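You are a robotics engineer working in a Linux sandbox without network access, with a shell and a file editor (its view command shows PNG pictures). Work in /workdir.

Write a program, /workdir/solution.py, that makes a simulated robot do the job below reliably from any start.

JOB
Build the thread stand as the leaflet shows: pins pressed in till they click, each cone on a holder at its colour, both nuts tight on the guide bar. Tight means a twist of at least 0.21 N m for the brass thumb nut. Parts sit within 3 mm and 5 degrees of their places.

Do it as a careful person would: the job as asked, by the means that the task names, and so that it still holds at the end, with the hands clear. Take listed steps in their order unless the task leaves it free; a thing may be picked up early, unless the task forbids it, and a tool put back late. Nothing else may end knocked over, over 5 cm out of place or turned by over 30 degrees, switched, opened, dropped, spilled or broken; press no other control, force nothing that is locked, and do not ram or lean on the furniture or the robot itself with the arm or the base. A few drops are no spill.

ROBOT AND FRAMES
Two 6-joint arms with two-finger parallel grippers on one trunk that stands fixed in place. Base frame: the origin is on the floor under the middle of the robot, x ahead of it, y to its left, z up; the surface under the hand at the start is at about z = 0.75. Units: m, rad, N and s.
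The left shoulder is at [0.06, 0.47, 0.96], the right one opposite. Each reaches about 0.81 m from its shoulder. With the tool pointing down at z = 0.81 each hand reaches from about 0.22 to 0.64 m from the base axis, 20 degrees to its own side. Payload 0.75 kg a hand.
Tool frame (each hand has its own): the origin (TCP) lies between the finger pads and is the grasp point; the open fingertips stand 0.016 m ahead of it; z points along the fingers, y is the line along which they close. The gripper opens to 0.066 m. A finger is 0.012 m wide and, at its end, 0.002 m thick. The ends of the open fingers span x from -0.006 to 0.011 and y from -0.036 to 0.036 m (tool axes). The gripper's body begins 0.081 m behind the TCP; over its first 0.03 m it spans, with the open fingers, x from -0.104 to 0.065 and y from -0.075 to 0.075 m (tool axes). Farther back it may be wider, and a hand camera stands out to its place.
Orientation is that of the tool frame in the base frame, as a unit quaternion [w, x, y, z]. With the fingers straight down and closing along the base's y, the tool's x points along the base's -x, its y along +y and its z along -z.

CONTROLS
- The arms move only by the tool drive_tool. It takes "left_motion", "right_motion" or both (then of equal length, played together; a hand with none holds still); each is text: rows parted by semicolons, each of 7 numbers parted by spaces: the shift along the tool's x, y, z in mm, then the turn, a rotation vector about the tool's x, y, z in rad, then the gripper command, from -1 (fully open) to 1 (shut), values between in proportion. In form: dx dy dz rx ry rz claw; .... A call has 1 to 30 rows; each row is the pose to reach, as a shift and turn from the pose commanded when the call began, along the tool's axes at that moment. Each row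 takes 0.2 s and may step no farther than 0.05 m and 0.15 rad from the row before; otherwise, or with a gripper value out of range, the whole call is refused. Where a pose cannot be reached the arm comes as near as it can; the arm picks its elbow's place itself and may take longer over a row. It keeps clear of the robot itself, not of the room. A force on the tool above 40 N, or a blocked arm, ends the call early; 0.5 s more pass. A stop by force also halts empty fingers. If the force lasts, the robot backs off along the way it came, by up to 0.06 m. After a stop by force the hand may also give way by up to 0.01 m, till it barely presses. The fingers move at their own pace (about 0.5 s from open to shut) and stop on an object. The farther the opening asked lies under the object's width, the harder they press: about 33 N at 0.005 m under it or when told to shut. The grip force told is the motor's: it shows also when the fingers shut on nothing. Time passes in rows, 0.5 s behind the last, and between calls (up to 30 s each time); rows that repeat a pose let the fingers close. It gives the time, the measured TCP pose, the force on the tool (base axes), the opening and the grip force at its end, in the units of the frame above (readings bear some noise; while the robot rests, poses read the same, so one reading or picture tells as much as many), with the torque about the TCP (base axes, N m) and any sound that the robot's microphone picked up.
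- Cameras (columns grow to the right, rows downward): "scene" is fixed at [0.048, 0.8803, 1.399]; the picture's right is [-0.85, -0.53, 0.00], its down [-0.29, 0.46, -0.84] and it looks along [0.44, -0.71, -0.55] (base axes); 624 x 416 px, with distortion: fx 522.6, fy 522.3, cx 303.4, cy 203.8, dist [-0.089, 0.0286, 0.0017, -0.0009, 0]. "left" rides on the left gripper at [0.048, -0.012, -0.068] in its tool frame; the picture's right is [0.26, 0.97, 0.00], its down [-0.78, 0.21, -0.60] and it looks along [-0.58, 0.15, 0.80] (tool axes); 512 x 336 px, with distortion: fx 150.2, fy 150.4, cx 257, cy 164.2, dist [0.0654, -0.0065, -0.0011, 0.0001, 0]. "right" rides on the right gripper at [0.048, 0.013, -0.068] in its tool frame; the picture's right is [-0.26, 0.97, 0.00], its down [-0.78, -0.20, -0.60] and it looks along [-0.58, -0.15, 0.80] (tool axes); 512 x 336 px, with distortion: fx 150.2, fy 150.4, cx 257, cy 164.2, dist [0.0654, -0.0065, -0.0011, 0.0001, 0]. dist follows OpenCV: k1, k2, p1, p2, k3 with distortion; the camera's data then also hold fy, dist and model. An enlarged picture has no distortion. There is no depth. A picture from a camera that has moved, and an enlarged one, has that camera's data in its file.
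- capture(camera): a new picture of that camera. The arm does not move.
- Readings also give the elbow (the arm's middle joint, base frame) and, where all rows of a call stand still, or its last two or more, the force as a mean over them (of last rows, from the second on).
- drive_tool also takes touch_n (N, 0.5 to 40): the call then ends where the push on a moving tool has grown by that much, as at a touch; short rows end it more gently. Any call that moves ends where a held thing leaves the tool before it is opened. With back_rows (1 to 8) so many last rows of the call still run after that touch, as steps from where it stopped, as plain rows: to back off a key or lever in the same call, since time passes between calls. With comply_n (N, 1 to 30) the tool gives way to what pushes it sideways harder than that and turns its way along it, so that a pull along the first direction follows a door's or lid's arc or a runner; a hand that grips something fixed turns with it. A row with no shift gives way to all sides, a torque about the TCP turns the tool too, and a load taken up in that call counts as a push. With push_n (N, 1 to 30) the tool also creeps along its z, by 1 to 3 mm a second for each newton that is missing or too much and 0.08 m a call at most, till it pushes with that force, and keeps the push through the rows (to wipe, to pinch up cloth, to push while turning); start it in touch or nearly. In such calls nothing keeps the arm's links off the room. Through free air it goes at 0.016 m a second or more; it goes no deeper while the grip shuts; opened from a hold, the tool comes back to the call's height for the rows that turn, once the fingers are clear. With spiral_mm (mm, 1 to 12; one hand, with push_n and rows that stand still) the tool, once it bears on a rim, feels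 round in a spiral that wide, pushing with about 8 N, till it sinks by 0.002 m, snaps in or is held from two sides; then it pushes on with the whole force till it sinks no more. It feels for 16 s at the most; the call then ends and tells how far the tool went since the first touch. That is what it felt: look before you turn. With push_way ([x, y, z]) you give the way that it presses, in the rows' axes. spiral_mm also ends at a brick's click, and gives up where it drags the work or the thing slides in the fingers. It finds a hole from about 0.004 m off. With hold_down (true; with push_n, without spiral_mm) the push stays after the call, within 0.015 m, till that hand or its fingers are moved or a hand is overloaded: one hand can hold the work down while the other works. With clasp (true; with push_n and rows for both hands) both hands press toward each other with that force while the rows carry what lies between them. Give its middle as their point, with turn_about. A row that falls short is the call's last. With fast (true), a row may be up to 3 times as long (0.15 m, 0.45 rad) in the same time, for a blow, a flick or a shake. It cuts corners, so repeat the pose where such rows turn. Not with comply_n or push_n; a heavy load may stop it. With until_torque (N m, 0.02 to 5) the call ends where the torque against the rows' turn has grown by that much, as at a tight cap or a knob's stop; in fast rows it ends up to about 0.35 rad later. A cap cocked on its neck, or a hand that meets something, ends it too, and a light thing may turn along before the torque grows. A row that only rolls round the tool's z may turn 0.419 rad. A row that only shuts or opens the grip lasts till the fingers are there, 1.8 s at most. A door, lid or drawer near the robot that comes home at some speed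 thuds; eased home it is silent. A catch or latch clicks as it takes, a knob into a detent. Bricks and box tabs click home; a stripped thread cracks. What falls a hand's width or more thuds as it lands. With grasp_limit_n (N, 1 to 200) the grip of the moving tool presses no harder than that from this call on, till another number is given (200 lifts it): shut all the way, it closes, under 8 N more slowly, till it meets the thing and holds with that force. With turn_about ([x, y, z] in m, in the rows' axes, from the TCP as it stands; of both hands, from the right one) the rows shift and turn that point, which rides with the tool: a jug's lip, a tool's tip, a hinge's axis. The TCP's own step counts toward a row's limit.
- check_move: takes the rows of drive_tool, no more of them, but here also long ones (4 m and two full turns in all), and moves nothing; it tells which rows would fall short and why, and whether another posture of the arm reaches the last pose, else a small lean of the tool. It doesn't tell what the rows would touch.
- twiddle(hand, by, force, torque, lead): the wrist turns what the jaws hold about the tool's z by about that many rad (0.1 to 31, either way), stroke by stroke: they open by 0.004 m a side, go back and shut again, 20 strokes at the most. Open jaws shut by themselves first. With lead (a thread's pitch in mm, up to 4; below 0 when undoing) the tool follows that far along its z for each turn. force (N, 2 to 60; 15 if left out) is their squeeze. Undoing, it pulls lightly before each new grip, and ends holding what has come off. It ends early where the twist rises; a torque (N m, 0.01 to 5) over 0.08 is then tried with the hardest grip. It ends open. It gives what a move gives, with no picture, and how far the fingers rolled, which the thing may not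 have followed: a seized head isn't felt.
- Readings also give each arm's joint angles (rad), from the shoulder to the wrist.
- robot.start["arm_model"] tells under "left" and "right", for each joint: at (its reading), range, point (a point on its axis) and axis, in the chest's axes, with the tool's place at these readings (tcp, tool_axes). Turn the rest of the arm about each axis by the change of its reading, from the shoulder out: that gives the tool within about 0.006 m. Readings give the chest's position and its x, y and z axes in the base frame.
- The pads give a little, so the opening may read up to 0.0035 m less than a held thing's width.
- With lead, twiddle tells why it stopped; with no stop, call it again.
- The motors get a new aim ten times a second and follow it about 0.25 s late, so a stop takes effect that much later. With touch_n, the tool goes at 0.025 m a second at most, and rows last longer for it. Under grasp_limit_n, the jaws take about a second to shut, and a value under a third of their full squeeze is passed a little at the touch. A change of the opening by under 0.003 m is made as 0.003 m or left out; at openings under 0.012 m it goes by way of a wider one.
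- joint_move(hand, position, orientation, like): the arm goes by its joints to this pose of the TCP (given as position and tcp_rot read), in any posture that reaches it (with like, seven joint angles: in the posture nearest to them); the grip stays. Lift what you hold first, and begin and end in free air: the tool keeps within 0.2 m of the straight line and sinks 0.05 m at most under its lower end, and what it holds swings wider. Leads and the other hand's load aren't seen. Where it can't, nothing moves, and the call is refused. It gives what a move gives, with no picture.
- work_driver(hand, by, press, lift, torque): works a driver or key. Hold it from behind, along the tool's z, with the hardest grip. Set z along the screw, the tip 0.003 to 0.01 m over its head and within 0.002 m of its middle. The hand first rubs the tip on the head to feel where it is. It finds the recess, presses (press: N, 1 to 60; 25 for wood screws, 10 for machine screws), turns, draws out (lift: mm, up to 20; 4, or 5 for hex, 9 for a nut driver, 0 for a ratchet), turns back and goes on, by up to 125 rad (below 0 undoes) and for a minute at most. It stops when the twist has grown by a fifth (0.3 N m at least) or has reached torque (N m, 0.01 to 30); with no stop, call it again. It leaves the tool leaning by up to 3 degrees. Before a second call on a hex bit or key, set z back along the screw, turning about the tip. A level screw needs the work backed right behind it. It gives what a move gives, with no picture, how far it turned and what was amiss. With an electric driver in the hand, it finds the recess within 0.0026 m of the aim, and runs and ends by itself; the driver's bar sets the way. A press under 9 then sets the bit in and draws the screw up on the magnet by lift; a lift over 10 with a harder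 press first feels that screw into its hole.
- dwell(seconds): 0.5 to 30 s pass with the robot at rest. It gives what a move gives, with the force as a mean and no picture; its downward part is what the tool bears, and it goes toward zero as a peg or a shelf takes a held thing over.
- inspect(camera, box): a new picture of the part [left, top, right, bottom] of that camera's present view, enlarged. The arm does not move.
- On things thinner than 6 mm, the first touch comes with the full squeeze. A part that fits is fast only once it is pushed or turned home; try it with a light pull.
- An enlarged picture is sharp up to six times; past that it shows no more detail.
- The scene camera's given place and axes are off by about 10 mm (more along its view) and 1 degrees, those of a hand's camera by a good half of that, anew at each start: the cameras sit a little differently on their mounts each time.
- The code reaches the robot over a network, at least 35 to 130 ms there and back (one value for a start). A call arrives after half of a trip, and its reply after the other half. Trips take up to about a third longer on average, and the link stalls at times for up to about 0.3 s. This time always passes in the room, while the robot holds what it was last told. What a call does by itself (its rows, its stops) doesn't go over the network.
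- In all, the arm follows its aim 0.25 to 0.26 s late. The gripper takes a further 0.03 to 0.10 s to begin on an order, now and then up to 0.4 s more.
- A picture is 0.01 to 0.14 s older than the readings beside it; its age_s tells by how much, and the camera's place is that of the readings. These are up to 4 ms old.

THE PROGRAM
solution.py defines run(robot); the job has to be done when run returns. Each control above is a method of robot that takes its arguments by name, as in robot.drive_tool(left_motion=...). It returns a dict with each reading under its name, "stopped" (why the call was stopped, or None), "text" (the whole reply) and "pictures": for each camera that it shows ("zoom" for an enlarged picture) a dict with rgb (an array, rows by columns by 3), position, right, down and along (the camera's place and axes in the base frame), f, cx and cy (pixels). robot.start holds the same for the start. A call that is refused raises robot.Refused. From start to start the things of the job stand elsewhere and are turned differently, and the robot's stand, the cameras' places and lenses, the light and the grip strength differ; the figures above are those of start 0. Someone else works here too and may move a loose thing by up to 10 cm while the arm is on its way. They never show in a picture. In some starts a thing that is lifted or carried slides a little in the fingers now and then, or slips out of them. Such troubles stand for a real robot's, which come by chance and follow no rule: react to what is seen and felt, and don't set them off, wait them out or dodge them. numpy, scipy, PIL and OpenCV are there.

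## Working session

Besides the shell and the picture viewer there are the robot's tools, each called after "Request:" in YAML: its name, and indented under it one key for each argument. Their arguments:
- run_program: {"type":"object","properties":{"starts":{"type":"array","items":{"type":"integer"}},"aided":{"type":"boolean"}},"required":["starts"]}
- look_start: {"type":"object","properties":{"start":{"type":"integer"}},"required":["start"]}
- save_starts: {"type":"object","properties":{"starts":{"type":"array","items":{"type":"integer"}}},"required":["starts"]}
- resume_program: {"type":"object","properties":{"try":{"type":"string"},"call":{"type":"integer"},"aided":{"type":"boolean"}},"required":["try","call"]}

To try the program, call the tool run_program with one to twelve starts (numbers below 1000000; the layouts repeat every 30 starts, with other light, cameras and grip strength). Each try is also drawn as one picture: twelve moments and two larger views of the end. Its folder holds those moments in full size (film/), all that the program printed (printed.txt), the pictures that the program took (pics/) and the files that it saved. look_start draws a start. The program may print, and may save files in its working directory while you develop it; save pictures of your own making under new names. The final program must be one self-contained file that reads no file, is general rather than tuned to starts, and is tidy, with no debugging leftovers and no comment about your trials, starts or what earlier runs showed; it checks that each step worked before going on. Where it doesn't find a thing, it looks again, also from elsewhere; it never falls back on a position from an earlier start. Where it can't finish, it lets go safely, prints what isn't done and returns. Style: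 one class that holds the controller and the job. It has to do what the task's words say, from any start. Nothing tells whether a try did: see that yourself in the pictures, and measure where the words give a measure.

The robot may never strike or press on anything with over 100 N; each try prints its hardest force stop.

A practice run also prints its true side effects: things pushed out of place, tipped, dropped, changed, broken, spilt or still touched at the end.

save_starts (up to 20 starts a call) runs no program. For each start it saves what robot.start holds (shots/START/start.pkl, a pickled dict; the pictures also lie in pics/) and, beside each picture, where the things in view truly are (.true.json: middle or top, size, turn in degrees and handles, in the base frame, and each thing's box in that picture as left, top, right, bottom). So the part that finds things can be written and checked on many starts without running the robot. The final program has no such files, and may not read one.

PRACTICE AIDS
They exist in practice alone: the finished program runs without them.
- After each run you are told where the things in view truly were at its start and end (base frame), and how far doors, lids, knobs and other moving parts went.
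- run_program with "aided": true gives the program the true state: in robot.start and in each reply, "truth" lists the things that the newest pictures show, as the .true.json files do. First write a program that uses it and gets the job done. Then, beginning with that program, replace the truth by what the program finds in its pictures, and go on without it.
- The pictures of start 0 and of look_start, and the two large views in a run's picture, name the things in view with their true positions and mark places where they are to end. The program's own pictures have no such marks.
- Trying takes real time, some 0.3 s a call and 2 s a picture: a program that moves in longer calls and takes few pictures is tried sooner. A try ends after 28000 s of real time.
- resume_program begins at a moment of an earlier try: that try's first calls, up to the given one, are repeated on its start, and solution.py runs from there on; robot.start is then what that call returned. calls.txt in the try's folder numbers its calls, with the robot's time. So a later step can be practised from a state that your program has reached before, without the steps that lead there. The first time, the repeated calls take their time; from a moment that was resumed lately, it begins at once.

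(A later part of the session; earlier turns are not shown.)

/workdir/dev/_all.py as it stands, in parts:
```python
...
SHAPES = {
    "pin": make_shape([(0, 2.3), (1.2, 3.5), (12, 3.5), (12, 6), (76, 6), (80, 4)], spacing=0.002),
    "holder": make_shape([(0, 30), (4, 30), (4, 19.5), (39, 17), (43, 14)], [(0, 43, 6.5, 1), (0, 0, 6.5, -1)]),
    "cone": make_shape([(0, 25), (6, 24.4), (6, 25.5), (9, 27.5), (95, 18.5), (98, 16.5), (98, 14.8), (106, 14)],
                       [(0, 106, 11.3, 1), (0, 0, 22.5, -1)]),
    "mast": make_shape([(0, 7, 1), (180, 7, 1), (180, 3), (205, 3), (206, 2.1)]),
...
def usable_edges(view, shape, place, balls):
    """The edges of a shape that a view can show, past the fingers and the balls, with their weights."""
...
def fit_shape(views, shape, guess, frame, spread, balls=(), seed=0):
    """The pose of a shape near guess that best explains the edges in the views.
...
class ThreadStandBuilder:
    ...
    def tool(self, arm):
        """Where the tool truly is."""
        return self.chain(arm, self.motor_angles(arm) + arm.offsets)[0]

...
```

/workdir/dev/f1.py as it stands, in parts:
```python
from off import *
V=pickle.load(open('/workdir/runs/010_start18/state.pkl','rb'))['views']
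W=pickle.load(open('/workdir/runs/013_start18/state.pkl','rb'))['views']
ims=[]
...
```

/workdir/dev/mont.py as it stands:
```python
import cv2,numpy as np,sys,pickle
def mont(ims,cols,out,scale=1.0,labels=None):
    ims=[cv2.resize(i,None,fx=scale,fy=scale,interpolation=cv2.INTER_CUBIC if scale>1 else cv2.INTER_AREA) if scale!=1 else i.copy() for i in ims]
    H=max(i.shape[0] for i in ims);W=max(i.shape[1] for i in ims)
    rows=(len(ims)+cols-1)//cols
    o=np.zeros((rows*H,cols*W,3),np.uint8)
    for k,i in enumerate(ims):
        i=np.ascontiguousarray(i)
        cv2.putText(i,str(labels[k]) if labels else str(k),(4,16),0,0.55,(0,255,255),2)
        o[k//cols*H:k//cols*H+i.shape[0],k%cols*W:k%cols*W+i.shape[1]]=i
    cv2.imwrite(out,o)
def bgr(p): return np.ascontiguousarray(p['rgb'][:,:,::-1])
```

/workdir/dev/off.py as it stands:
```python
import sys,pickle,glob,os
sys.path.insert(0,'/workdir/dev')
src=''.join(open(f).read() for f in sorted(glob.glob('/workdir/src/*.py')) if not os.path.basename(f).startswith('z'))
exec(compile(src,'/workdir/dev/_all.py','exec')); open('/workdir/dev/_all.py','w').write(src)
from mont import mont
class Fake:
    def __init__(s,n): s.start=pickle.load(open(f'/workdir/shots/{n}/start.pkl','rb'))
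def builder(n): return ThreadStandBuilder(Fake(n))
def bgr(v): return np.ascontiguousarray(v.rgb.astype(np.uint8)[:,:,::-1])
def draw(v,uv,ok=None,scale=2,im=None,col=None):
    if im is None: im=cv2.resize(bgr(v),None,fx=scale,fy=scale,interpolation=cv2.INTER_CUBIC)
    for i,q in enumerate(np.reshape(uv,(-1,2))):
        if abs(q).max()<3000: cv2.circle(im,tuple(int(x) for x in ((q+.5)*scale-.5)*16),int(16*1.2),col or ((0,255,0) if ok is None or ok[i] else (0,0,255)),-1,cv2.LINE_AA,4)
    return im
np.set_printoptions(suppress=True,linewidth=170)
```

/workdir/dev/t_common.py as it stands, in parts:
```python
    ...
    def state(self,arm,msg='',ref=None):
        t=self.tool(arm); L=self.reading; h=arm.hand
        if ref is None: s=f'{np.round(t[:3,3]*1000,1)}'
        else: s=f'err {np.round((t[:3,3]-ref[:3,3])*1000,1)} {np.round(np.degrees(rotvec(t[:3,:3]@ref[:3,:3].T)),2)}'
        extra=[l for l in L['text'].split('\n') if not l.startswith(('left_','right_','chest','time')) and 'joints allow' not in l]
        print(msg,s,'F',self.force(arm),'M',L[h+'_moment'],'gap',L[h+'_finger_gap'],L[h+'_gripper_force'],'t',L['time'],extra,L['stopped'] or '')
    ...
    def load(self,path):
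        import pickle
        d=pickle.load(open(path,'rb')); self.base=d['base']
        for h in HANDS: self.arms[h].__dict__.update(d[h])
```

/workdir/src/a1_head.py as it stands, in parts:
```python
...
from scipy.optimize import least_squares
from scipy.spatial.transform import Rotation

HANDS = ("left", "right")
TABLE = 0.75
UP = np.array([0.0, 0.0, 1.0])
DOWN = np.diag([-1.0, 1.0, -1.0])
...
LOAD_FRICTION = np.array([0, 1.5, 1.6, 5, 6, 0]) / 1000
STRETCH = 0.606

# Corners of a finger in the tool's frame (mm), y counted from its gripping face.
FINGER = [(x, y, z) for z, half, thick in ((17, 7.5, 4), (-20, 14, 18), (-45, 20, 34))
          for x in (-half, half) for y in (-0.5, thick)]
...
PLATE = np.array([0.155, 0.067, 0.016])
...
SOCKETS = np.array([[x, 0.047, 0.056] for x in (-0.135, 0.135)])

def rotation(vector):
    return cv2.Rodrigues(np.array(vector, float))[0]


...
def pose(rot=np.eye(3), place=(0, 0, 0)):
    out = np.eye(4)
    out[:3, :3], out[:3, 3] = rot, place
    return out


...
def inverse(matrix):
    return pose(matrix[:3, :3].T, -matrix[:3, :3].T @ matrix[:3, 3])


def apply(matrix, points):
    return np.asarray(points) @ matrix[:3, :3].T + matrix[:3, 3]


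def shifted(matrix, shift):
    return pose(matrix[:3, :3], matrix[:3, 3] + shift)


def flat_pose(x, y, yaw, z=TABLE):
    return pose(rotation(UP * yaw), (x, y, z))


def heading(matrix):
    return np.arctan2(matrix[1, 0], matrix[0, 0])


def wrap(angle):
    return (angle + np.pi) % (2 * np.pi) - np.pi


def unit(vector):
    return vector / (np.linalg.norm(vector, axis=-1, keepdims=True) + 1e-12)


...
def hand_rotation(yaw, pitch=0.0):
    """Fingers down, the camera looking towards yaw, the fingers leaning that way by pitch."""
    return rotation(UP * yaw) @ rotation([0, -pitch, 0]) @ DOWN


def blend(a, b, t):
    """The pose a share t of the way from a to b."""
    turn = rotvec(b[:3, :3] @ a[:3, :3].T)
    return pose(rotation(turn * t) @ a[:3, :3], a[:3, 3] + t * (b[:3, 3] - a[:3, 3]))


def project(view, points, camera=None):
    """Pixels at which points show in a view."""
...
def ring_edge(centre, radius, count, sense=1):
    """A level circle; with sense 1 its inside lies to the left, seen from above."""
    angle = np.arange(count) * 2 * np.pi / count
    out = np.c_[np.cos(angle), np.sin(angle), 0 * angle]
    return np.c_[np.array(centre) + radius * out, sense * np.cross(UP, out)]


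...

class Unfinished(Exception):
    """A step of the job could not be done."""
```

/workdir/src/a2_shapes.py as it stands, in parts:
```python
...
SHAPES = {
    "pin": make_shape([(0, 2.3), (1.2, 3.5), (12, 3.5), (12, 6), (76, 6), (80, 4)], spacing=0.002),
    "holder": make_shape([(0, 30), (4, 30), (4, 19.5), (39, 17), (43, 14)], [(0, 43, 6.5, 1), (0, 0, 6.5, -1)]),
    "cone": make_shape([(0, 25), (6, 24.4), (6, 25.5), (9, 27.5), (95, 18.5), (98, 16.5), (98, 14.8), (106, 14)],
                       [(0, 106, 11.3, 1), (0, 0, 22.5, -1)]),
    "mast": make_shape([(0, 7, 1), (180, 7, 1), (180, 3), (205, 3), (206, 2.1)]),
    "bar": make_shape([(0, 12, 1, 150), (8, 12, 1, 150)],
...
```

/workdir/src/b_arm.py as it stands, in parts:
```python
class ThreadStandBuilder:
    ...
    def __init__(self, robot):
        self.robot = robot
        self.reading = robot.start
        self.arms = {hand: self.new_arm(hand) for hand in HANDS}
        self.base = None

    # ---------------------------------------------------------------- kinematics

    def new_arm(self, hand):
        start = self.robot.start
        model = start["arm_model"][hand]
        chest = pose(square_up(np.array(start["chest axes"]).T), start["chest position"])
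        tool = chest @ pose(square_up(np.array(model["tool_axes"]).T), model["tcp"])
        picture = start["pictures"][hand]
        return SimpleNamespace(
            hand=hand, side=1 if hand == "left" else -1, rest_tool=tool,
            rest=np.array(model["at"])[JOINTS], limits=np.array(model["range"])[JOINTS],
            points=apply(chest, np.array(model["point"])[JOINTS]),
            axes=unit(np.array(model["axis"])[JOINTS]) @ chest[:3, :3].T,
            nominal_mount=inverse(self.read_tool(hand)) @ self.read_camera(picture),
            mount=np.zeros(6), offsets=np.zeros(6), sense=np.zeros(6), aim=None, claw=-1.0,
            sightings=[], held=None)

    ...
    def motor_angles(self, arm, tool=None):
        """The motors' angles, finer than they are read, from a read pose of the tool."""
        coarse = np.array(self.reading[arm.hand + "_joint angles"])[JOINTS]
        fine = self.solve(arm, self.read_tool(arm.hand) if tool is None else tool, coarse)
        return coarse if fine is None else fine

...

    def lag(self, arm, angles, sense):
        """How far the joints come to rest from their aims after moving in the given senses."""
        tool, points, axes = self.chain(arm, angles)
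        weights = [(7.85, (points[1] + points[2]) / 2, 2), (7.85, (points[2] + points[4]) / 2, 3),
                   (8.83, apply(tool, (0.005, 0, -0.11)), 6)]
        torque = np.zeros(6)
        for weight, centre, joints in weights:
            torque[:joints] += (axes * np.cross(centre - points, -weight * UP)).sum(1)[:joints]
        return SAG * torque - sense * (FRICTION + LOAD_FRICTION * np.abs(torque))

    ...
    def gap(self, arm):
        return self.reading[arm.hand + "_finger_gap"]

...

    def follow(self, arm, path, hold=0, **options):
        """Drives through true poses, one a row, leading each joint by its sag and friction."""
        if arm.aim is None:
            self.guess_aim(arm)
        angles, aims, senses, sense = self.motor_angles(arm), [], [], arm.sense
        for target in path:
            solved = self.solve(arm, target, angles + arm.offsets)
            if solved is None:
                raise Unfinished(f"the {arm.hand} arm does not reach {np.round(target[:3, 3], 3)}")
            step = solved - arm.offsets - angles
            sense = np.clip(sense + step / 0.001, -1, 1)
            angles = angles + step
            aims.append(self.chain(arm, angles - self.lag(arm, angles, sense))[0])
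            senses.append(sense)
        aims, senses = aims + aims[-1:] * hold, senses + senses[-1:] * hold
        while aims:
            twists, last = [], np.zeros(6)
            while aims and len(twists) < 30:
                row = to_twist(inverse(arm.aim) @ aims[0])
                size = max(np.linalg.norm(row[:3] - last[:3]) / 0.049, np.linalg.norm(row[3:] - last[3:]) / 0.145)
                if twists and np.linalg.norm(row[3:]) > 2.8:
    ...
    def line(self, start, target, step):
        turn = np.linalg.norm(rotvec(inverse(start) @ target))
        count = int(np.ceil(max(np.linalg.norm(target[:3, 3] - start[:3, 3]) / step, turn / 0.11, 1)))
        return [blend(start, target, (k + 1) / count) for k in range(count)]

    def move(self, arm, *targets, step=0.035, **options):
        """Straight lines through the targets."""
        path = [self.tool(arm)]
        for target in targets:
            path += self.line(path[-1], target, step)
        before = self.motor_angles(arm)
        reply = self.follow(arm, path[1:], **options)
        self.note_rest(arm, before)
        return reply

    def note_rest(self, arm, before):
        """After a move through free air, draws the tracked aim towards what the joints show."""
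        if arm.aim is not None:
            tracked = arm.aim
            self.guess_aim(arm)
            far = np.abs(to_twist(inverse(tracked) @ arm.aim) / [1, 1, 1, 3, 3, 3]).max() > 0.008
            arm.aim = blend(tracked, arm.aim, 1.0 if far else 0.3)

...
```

View /workdir/v/a.png

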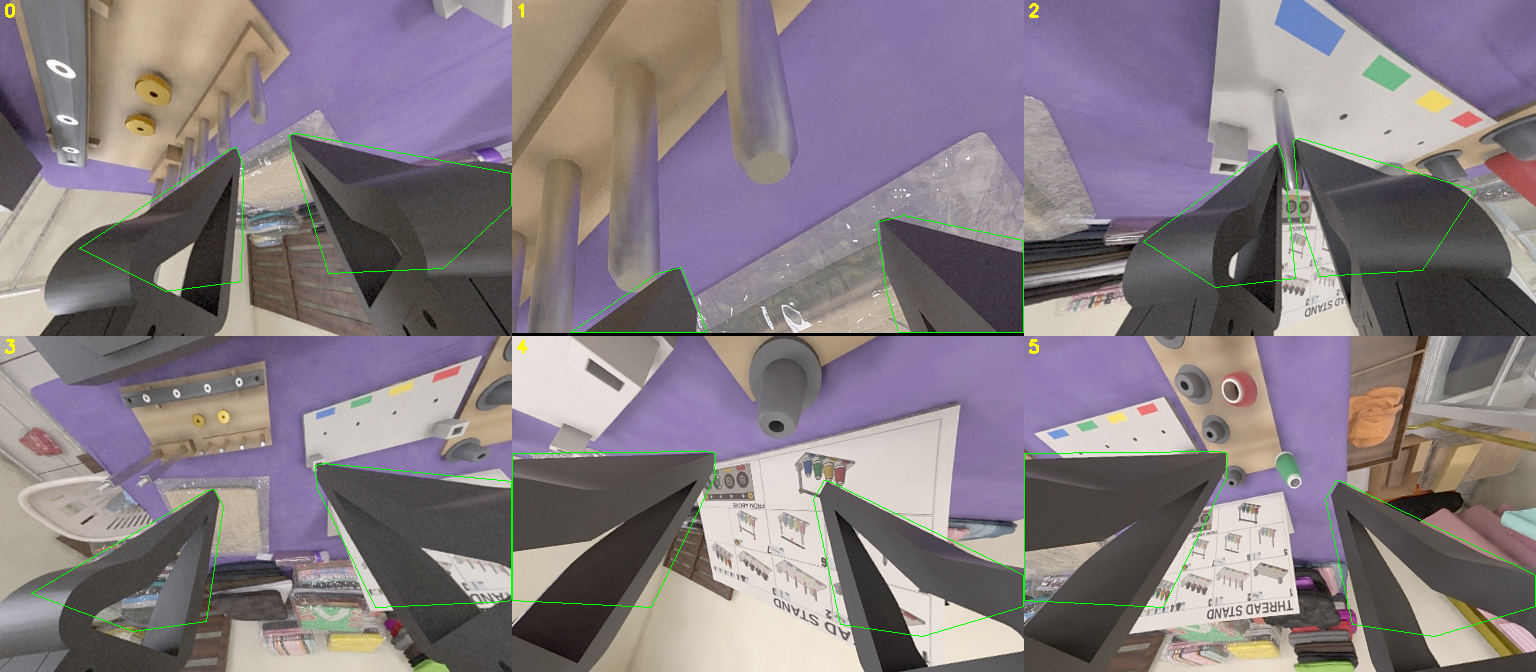

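```bash
cd /workdir; sed -i 's/((17, 7.5, 4), (-20, 14, 18), (-45, 20, 34))/((17, 7.5, 4), (-20, 14, 18), (-45, 20, 39), (-62, 22, 39))/' src/a1_head.py
cat >> dev/off.py <<'E'
def over(v,kind,P,im=None,scale=1,col=(0,255,0),balls=()):
    if im is None: im=cv2.resize(bgr(v),None,fx=scale,fy=scale,interpolation=cv2.INTER_CUBIC)
    e,w=usable_edges(v,SHAPES[kind] if isinstance(kind,str) else kind,P,balls)
    for q in project(v,e[:,:3]): cv2.circle(im,tuple(int(x) for x in ((q+.5)*scale-.5)*16),10,col,-1,cv2.LINE_AA,4)
    return im
def rep(f):
    return f'{np.round(f.pose[:3,3]*1000,1)} ax {np.round(np.degrees(f.pose[:2,2]),1)} yaw {np.degrees(heading(f.pose)):.1f} share {f.share:.2f} n {f.count:.0f} strain {f.strain:.1f} doubt {np.round(f.doubt[:3]*1000,2)} {np.round(np.degrees(f.doubt[3:]),2)}'
E
cat > dev/f2.py <<'E'
from off import *
import time
V=pickle.load(open('/workdir/runs/010_start18/state.pkl','rb'))['views']
W=pickle.load(open('/workdir/runs/013_start18/state.pkl','rb'))['views']
ims=[]
def go(views,kind,G,F,sp):
    t=time.time(); f=fit_shape(views,SHAPES[kind],G,F,sp); print(kind,rep(f),round(time.time()-t,2))
    for v in views: ims.append(over(v,kind,f.pose))
    return f
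for i in (3,5,11):
    v=V[i]; G=pose(np.eye(3),v.tool[:3,3]-UP*0.066); f=go([v],'pin',G,v.tool,(.002,.0007,.002,.02,.06,0))
rest=(.005,.005,.002,.04,.04,0)
for v,p in ((V[1],(0.343,-0.305)),(V[9],(0.339,-0.349)),(W[1],(0.343,-0.305))):
    G=flat_pose(p[0]+.003,p[1]-.002,0,0.76); go([v],'pin',G,G,(.003,.003,.001,.02,.02,0))
for v,p in ((W[13],(0.517,0.168)),(W[14],(0.4,0.175))):
    G=flat_pose(p[0]+.003,p[1]-.002,0,0.758); go([v],'holder',G,G,rest)
G=flat_pose(0.347,0.267,0,0.758); go([W[16],W[17],W[15]],'cone',G,G,rest)
G=flat_pose(0.323,-0.5,np.radians(-96),0.758); go([W[3],W[6]],'mast',G,G,(.003,.003,.002,.01,.01,.03))
G=flat_pose(0.224,-0.425,np.radians(-96),0.768); go([W[7],W[9]],'bar',G,G,(.005,.005,.002,.01,.01,.03))
mont(ims,3,'/workdir/v/a.png')
E
cd dev; python3 f2.py
```

```text
pin [ 376.9 -156.   769. ] ax [-0.7 -0.4] yaw -0.1 share 0.86 n 54 strain 1.3 doubt [0.38 0.1  0.49] [0.13 0.44 0.  ] 0.06
pin [ 382.3 -150.4  763.8] ax [-4.5 -2.9] yaw -0.4 share 0.79 n 48 strain 2.1 doubt [0.36 0.12 0.65] [0.15 0.37 0.  ] 0.05
pin [376.8 -82.7 771.8] ax [-0.4  0.3] yaw -0.2 share 0.81 n 48 strain 0.7 doubt [0.46 0.11 0.5 ] [0.14 0.51 0.  ] 0.05
pin [ 343.2 -305.1  760.5] ax [-0.2 -0.4] yaw -0.0 share 0.97 n 78 strain 1.3 doubt [0.53 0.56 0.35] [0.42 0.4  0.  ] 0.05
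pin [ 338.9 -349.9  760.5] ax [-0.2 -0.4] yaw -0.0 share 0.98 n 78 strain 1.3 doubt [0.53 0.57 0.34] [0.43 0.4  0.  ] 0.05
pin [ 343.8 -307.2  760.3] ax [-0.6  0.1] yaw 0.0 share 0.83 n 65 strain 0.9 doubt [0.36 0.7  0.56] [0.82 0.42 0.  ] 0.05
holder [515.2 170.2 759.4] ax [-0.3 -0.1] yaw -0.0 share 0.80 n 106 strain 1.5 doubt [0.13 0.09 0.12] [0.08 0.09 0.  ] 0.06
holder [399.1 175.9 758.5] ax [-0.4  0. ] yaw 0.0 share 0.83 n 116 strain 1.0 doubt [0.05 0.04 0.12] [0.06 0.07 0.  ] 0.05
cone [343.8 268.2 756.8] ax [ 1.1 -0.2] yaw 0.0 share 0.51 n 179 strain 1.0 doubt [0.12 0.14 0.09] [0.08 0.07 0.  ] 0.16
mast [ 324.  -499.5  757.9] ax [ 0.1 -0.5] yaw -96.7 share 0.54 n 126 strain 1.0 doubt [0.16 0.37 0.06] [0.11 0.05 0.31] 0.12
bar [ 224.5 -426.6  765.6] ax [-0.3 -0.3] yaw -95.8 share 0.88 n 161 strain 1.4 doubt [0.14 0.33 0.67] [0.48 0.26 0.14] 0.09
```

View /workdir/v/a.png

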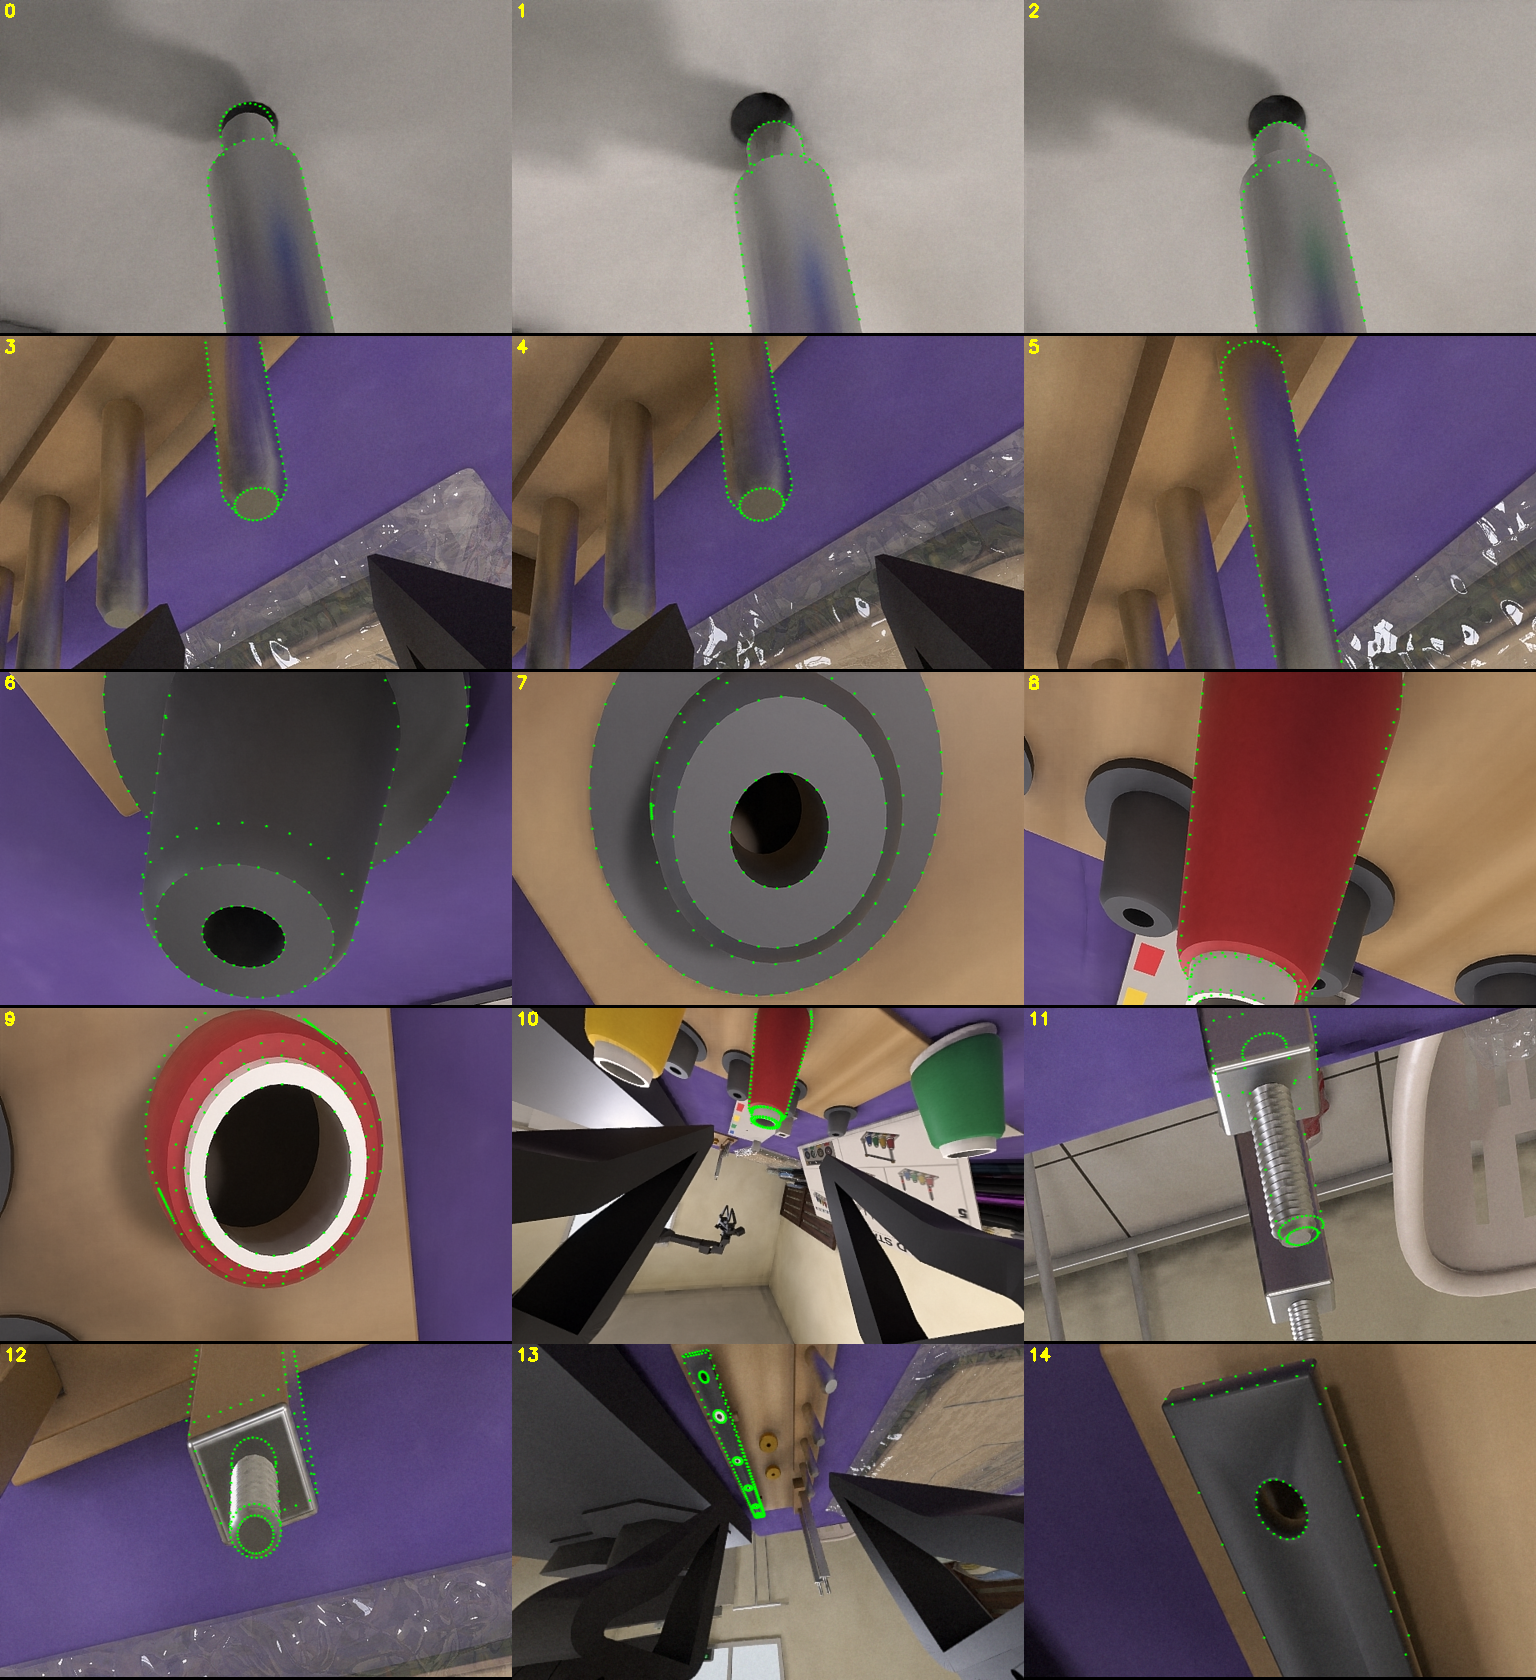

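```bash
cd /workdir; python3 - <<'E'
s=open('src/a2_shapes.py').read()
s=s.replace('(12, 3.5), (12, 6)','(10, 3.5), (10, 6)').replace('(180, 7, 1), (180, 3)','(186, 7, 1), (186, 3)')
s=s.replace('(95, 18.5), (98, 16.5), (98, 14.8), (106, 14)','(96, 18), (97, 17), (97, 14.8), (106, 14)')
open('src/a2_shapes.py','w').write(s)
E
cat > src/a3_space.py <<'E'


# -------------------------------------------------------------------- room to move in

def column(radius, low, high, top_radius=None):
    """Balls (x, y, z, radius) that fill a column about the z axis, from mm."""
    top_radius = radius if top_radius is None else top_radius
    count = int(np.ceil((high - low) / radius)) + 1
    z, size = np.linspace(low, high, count), np.linspace(radius, top_radius, count)
    return np.c_[0 * z, 0 * z, z, size] / 1000


def moved_balls(matrix, balls):
    return np.c_[apply(matrix, balls[:, :3]), balls[:, 3]]


BALLS = {
    "pin": column(6.5, 6, 75),
    "holder": np.vstack([column(19, 19, 27), np.c_[ring_edge((0, 0, 0.004), 0.026, 16)[:, :3], np.full(16, 0.004)]]),
    "cone": np.vstack([column(27, 24, 90, 18), np.c_[ring_edge((0, 0, 0.008), 0.02, 10)[:, :3], np.full(10, 0.008)]]),
    "mast": np.vstack([column(9.5, 9, 180), column(4, 190, 203)]),
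    "bar": np.array([[x, y, 0.004, 0.007] for x in np.linspace(-0.144, 0.144, 25) for y in (-0.006, 0.006)]),
    "nut": np.array([[0, 0, 0.006, 0.012]]),
    "socket": column(18, 20, 42),
}


def gripper_boxes(gap):
    """Boxes (low corner, high corner) that enclose the gripper, in the tool's frame."""
    boxes = [(-104, -75, -111, 65, 75, -81), (-104, -50, -215, 45, 50, -111), (30, -30, -100, 65, 30, -67)]
    for low, high, half, thick in ((2, 16, 8, 7), (-12, 2, 11, 13), (-32, -12, 16, 25), (-81, -32, 24, 40)):
        inner, outer = gap * 500, gap * 500 + thick
        boxes += [(-half, inner, low, half, outer, high), (-half, -outer, low, half, -inner, high)]
    return np.array(boxes).reshape(-1, 2, 3) / 1000


def box_distance(points, low, high):
    beyond = np.maximum(low - points, points - high)
    return np.linalg.norm(np.maximum(beyond, 0), axis=-1) + np.minimum(beyond.max(-1), 0)


def slab(place, low, high):
    """A block that stands on the table, from its corners in mm in the frame of place."""
    return SimpleNamespace(place=place, low=np.array([*low, -100]) / 1000, high=np.array(high) / 1000)


def slab_distance(slabs, points):
    distance = points[..., 2] - TABLE
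    for block in slabs:
        distance = np.minimum(distance, box_distance(apply(inverse(block.place), points), block.low, block.high))
    return distance


def tool_angles(tool):
    """Yaw, pitch and roll of a tool; with no roll as for hand_rotation."""
    yaw, pitch, roll = Rotation.from_matrix(tool[:3, :3] @ DOWN).as_euler("ZYX")
    return np.array([yaw, -pitch, roll])


def eased(count):
    """Shares of a way, one a row, that start and end gently."""
    t = np.arange(1, count + 1) / count
    return t - 0.7 * np.sin(2 * np.pi * t) / (2 * np.pi)
E
cat > src/c_plan.py <<'E'

    # ---------------------------------------------------------------- planning

    @staticmethod
    def posture(arm, tools):
        """For poses of the tool: how awkward each is (inf if out of reach), the elbow and the wrist."""
        fingers, closing = tools[:, :3, 2], tools[:, :3, 1]
        shoulder, wrist = arm.points[1], tools[:, :3, 3] - HAND_LENGTH * fingers
        span = np.linalg.norm(wrist - shoulder, axis=1)
        way, across = unit(wrist - shoulder), unit(np.cross(UP, wrist - shoulder))
        along = (UPPER_ARM ** 2 - FOREARM ** 2 + span ** 2) / (2 * span)
        rise = np.sqrt(np.maximum(UPPER_ARM ** 2 - along ** 2, 0))
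        elbow = shoulder + way * along[:, None] + np.cross(way, across) * rise[:, None]
        forearm = unit(wrist - elbow)
        hinge = unit(np.cross(forearm, fingers))
        bend = np.arccos(np.clip((forearm * fingers).sum(1), -1, 1))
        roll = np.arccos(np.clip((hinge * across).sum(1), -1, 1))
        twist = np.arccos(np.clip((hinge * closing).sum(1), -1, 1))
        cost = (np.maximum(span - 0.55, 0) / 0.035) ** 2 + (np.maximum(0.6 - bend, 0) / 0.25) ** 2
        cost += 0.3 * roll ** 2 + 0.08 * twist ** 2 + (np.maximum(0.25 - span, 0) / 0.05) ** 2
        possible = (span < 0.592) & (span > 0.16) & (bend > 0.25) & (bend < 2.08) & (roll < 1.7) & (twist < 2.8)
        return np.where(possible, cost, np.inf), elbow, wrist

    def balls(self, but=(), finished=False):
        """What stands about, as balls; with finished, as it will when the stand is built."""
        found = [moved_balls(shifted(self.base, apply(self.base, socket * [1, 1, 0]) - self.base[:3, 3]),
                             BALLS["socket"]) for socket in SOCKETS if self.base is not None and "base" not in but]
        for part in self.parts:
            if not any(part is other for other in but) and part.pose is not None:
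                found.append(moved_balls(part.pose, BALLS[part.kind]))
        if finished:
            found += [moved_balls(place, BALLS[kind]) for kind in ("cone", "mast", "bar") for place in self.places(kind)]
        return np.vstack([np.zeros((0, 4)), *found])

    def slabs(self):
        blocks = list(self.fixtures)
        if self.base is not None:
            blocks.append(slab(self.base, -1000 * PLATE[:2], 1000 * PLATE))
        return blocks

    def clearance(self, arm, tools, gap, balls, load=None):
        """How far arm, gripper and the balls of its load stay from everything, at each pose."""
        boxes, slabs = gripper_boxes(gap), self.slabs()
        _, elbow, wrist = self.posture(arm, tools)
        corners = np.stack([boxes[:, [i, j, k], [0, 1, 2]] for i in (0, 1) for j in (0, 1) for k in (0, 1)], 1)
        corners = np.einsum("nij,mj->nmi", tools[:, :3, :3], corners.reshape(-1, 3)) + tools[:, None, :3, 3]
        room = slab_distance(slabs, corners).min(1) + 0.004
        near = np.linalg.norm(balls[None, :, :3] - tools[:, None, :3, 3], axis=2).min(0) < 0.3
        if near.any():
            local = np.einsum("nji,nmj->nmi", tools[:, :3, :3], balls[None, near, :3] - tools[:, None, :3, 3])
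            for low, high in boxes:
                room = np.minimum(room, (box_distance(local, low, high) - balls[near, 3]).min(1))
        carried = np.stack([np.c_[wrist + (elbow - wrist) * t, np.full(len(tools), 0.04)]
                            for t in np.linspace(0, 1, 8)], 1)
        if load is not None:
            held = np.einsum("nij,mj->nmi", tools[:, :3, :3], load[:, :3]) + tools[:, None, :3, 3]
            carried = np.hstack([carried, np.dstack([held, np.tile(load[:, 3], (len(tools), 1))])])
        room = np.minimum(room, (slab_distance(slabs, carried[..., :3]) - carried[..., 3]).min(1))
        if len(balls):
            apart = cdist(carried[..., :3].reshape(-1, 3), balls[:, :3]) - balls[:, 3]
            room = np.minimum(room, (apart.min(1).reshape(len(tools), -1) - carried[..., 3]).min(1))
        return room

    def raised(self, arm, tool, z):
        """The tool lifted to z, and drawn towards the shoulder as far as its reach demands."""
        lifted = shifted(tool, UP * max(z - tool[2, 3], 0))
        span = apply(lifted, (0, 0, -HAND_LENGTH)) - arm.points[1]
        limit = max(np.linalg.norm(apply(tool, (0, 0, -HAND_LENGTH)) - arm.points[1]), 0.575)
        spare = np.sqrt(max(limit ** 2 - span[2] ** 2, 0.01)) - np.linalg.norm(span[:2])
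        return shifted(lifted, unit(span * [1, 1, 0]) * min(spare, 0))

    @staticmethod
    def sweep(arm, start, goal, step):
        """Poses from start to goal that swing round the shoulder and keep the wrist within its range."""
        ends = []
        for tool in (start, goal):
            wrist = apply(tool, (0, 0, -HAND_LENGTH)) - arm.points[1]
            azimuth, (yaw, pitch, roll) = np.arctan2(wrist[1], wrist[0]), tool_angles(tool)
            ends.append(np.array([azimuth, np.linalg.norm(wrist[:2]), wrist[2], wrap(yaw - azimuth), pitch, roll]))
        turn = abs(ends[1][0] + ends[1][3] - ends[0][0] - ends[0][3]) + np.abs(ends[1] - ends[0])[4:].sum()
        count = int(np.ceil(max(np.linalg.norm(goal[:3, 3] - start[:3, 3]) / step, turn / 0.1, 1)))
        path = []
        for t in eased(count + 1):
            azimuth, radius, height, yaw, pitch, roll = ends[0] + t * (ends[1] - ends[0])
            rot = Rotation.from_euler("ZYX", [azimuth + yaw, -pitch, roll]).as_matrix() @ DOWN
            wrist = arm.points[1] + [radius * np.cos(azimuth), radius * np.sin(azimuth), height]
            path.append(pose(rot, wrist + HAND_LENGTH * rot[:, 2]))
        return path

    def route(self, arm, goal, step):
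        """The lowest way to goal, up, across and down, that is clear of everything."""
        start, part = self.tool(arm), arm.held
        balls = self.balls([part])
        load = None if part is None else moved_balls(arm.in_hand, BALLS[part.kind])
        best = None
        for lift in np.arange(0, 0.36, 0.025):
            z = min(start[2, 3], goal[2, 3]) + lift
            high_start, high_goal = self.raised(arm, start, z), self.raised(arm, goal, z)
            across = self.sweep(arm, high_start, high_goal, step)
            path = np.array([start, *self.line(start, high_start, step), *across, *self.line(high_goal, goal, step)])
            checked = np.array([blend(a, b, t) for a, b in zip(path, path[1:]) for t in (0, 0.5)] + [goal])
            room = self.clearance(arm, checked, self.gap(arm), balls, load)
            from_ends = [np.linalg.norm(checked[:, :2, 3] - end[:2, 3], axis=1) for end in (start, goal)]
            wanted = np.minimum.reduce([room[0] + 0.4 * from_ends[0] - 0.004, room[-1] + 0.4 * from_ends[1] - 0.004,
                                        np.full(len(room), 0.03)])
            lack = (wanted - room).max() + 0.01 * np.isinf(self.posture(arm, path)[0][1:-1]).mean()
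            if best is None or lack < best[0] - 0.001:
                best = lack, path
            if lack <= 0:
                break
        return best

    def travel(self, arm, goal, step=0.03):
        """Goes to a pose through free air, the other arm out of the way."""
        other = self.arms[HANDS[arm.hand == "left"]]
        if other.held is None and not other.parked and not arm.parking:
            self.park(other)
        lack, path = self.route(arm, goal, step)
        if lack > 0.028:
            raise Setback(f"the {arm.hand} arm has no clear way to {np.round(goal[:3, 3], 3)}")
        before, arm.parked = self.motor_angles(arm), False
        self.follow(arm, path[1:])
        self.note_rest(arm, before)

    def park(self, arm):
        arm.parking = True
        self.travel(arm, pose(hand_rotation(-0.3 * arm.side), (0.33, 0.42 * arm.side, 1.08)))
        arm.parked, arm.parking = True, False

    def grasp_costs(self, arm, part, place, grasps, balls, rise):
        """What it costs to hold a part at a place by each of the grasps, and to come from above."""
        tools = place @ grasps
        above = tools + pose(np.zeros((3, 3)), UP * rise) - np.diag([0, 0, 0, 1])
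        cost = np.maximum(self.posture(arm, tools)[0], self.posture(arm, above)[0])
        cost += 40 * (tools[:, 2, 1] ** 2) + np.where(tools[:, 2, 2] > -0.4, np.inf, 0)
        chosen = np.flatnonzero(np.isfinite(cost))
        if len(chosen):
            room = self.clearance(arm, tools[chosen], KINDS[part.kind].opening, balls)
            front = apply(inverse(place), place[:3, 3])
            cost[chosen] += (np.maximum(0.02 - room, 0) / 0.009) ** 2 + np.where(room < -0.004, np.inf, 0)
        return cost

    def plan_transfer(self, part, origin, goal, pitches=None, hands=HANDS, finished=False):
        """The cheapest way for one arm to take a part from origin to goal."""
        kind, balls = KINDS[part.kind], self.balls([part], finished)
        spins = np.arange(kind.spins) * 2 * np.pi / kind.spins
        best = SimpleNamespace(cost=np.inf)
        for height in kind.grips:
            for pitch in np.radians(kind.pitches if pitches is None else pitches):
                grasps = np.array([pose(hand_rotation(spin, pitch), UP * height) for spin in spins])
                effort = ((pitch - np.radians(kind.pitches[0])) / 0.45) ** 2 + 0.5 * kind.grips.index(height)
                for arm in (self.arms[hand] for hand in hands):
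                    if effort >= best.cost:
                        continue
                    take = self.grasp_costs(arm, part, origin, grasps, balls, kind.rise)
                    if effort + take.min() >= best.cost:
                        continue
                    put = self.grasp_costs(arm, part, goal, grasps, balls, kind.depth + 0.015)
                    cost = effort + take.min() + put.min()
                    if cost < best.cost:
                        best = SimpleNamespace(cost=cost, arm=arm, take=grasps[take.argmin()], pitch=pitch,
                                               spin=spins[put.argmin()] - spins[take.argmin()])
        return best
E
python3 - <<'E'
s=open('/workdir/src/c_plan.py').read()
s=s.replace("            front = apply(inverse(place), place[:3, 3])\n","")
open('/workdir/src/c_plan.py','w').write(s)
s=open('/workdir/src/a1_head.py').read()
s=s.replace("STRETCH = 0.606\n","UPPER_ARM, FOREARM, HAND_LENGTH = 0.306, 0.3, 0.2\n")
s=s.replace("from scipy.spatial.transform","from scipy.spatial.distance import cdist\nfrom scipy.spatial.transform")
s=s.replace('''

def rotation(vector):''','''
# How each kind of part is handled. grips: heights of the grasp above its foot; pitches: leans of
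# the fingers in degrees, the best first; spins: in how many turns it is the same; width: what the
# fingers hold; rise: the lift that frees it; depth: how far it slides into its place.
KINDS = {name: SimpleNamespace(**dict(zip("grips pitches spins width opening rise depth".split(), row)))
         for name, *row in (
    ("pin", [0.066], (20, 10, 30, 38, 46, 55), 24, 0.012, 0.032, 0.04, 0.010),
    ("holder", [0.034], (5, -5, 15, 25, 35, 45), 24, 0.035, 0.058, 0.03, 0.070),
    ("cone", [0.084], (5, -5, 15, 25, 35, 45, 55), 24, 0.038, 0.062, 0.03, 0.066),
    ("mast", [0.15, 0.135], (15, 5, 25, 32), 4, 0.014, 0.036, 0.055, 0.040),
    ("bar", [0.012], (0, 10, 20, 30, 40), 2, 0.024, 0.044, 0.03, 0.020),
    ("nut", [0.019], (0, 10, 20, 30, 40), 24, 0.024, 0.044, 0.03, 0.018))}


def rotation(vector):''',1)
s=s.replace('''class Unfinished(Exception):
    """A step of the job could not be done."""''','''class Unfinished(Exception):
    """A step of the job could not be done."""


class Setback(Unfinished):
    """A step went wrong in a way that another try may put right."""''')
open('/workdir/src/a1_head.py','w').write(s)
s=open('/workdir/src/b_arm.py').read()
s=s.replace("        self.base = None\n","        self.base = None\n        self.parts, self.fixtures = [], []\n")
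s=s.replace("sightings=[], held=None)","sightings=[], held=None, in_hand=None, parked=False, parking=False)")
s=s.replace('''    def lag(self, arm, angles, sense):
        """How far the joints come to rest from their aims after moving in the given senses."""''','''    def lag(self, arm, angles, sense, push=0.0):
        """How far the joints rest from their aims after moving in the given senses, pushing down so hard."""''')
s=s.replace("(8.83, apply(tool, (0.005, 0, -0.11)), 6)]","(8.83, apply(tool, (0.005, 0, -0.11)), 6), (-push, tool[:3, 3], 6)]")
s=s.replace("def follow(self, arm, path, hold=0, **options):","def follow(self, arm, path, hold=0, pushes=None, **options):")
s=s.replace("        for target in path:\n            solved","        for target, push in zip(path, np.zeros(len(path)) if pushes is None else pushes):\n            solved")
s=s.replace("angles - self.lag(arm, angles, sense))[0])","angles - self.lag(arm, angles, sense, push))[0])")
s=s.replace('''raise Unfinished(f"the {arm.hand} arm does not''','''raise Setback(f"the {arm.hand} arm does not''')
s=s.replace('''        count = int(np.ceil(max(np.linalg.norm(target[:3, 3] - start[:3, 3]) / step, turn / 0.11, 1)))
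        return [blend(start, target, (k + 1) / count) for k in range(count)]''','''        count = int(np.ceil(max(np.linalg.norm(target[:3, 3] - start[:3, 3]) / step, turn / 0.1) - 1e-3))
        return [blend(start, target, t) for t in eased(count + (count > 1))]''')
s=s.replace("        reply = self.follow(arm, path[1:], **options)\n        self.note_rest","        reply = self.follow(arm, path[1:] or path, **options)\n        self.note_rest")
open('/workdir/src/b_arm.py','w').write(s)
E
python3 -c "
import sys; sys.path.insert(0,'dev')
from off import *
s=builder(18); a=s.arms['right']
print(np.linalg.norm(a.points[2]-a.points[1]),np.linalg.norm(a.points[4]-a.points[2]),np.linalg.norm(a.rest_tool[:3,3]-a.points[4]),a.points[1])
print(s.posture(a,a.rest_tool[None]),a.points[2],a.points[4])
"
```

```text
0.3058105459267223 0.30000373331010394 0.19982134520616157 [ 0.0599 -0.47    0.96  ]
(array([0.06396373]), array([[ 0.14025754, -0.36921868,  1.237528  ]]), array([[ 0.32621587, -0.13599693,  1.20547938]])) [ 0.1403 -0.3692  1.2373] [ 0.3263 -0.136   1.2053]
```

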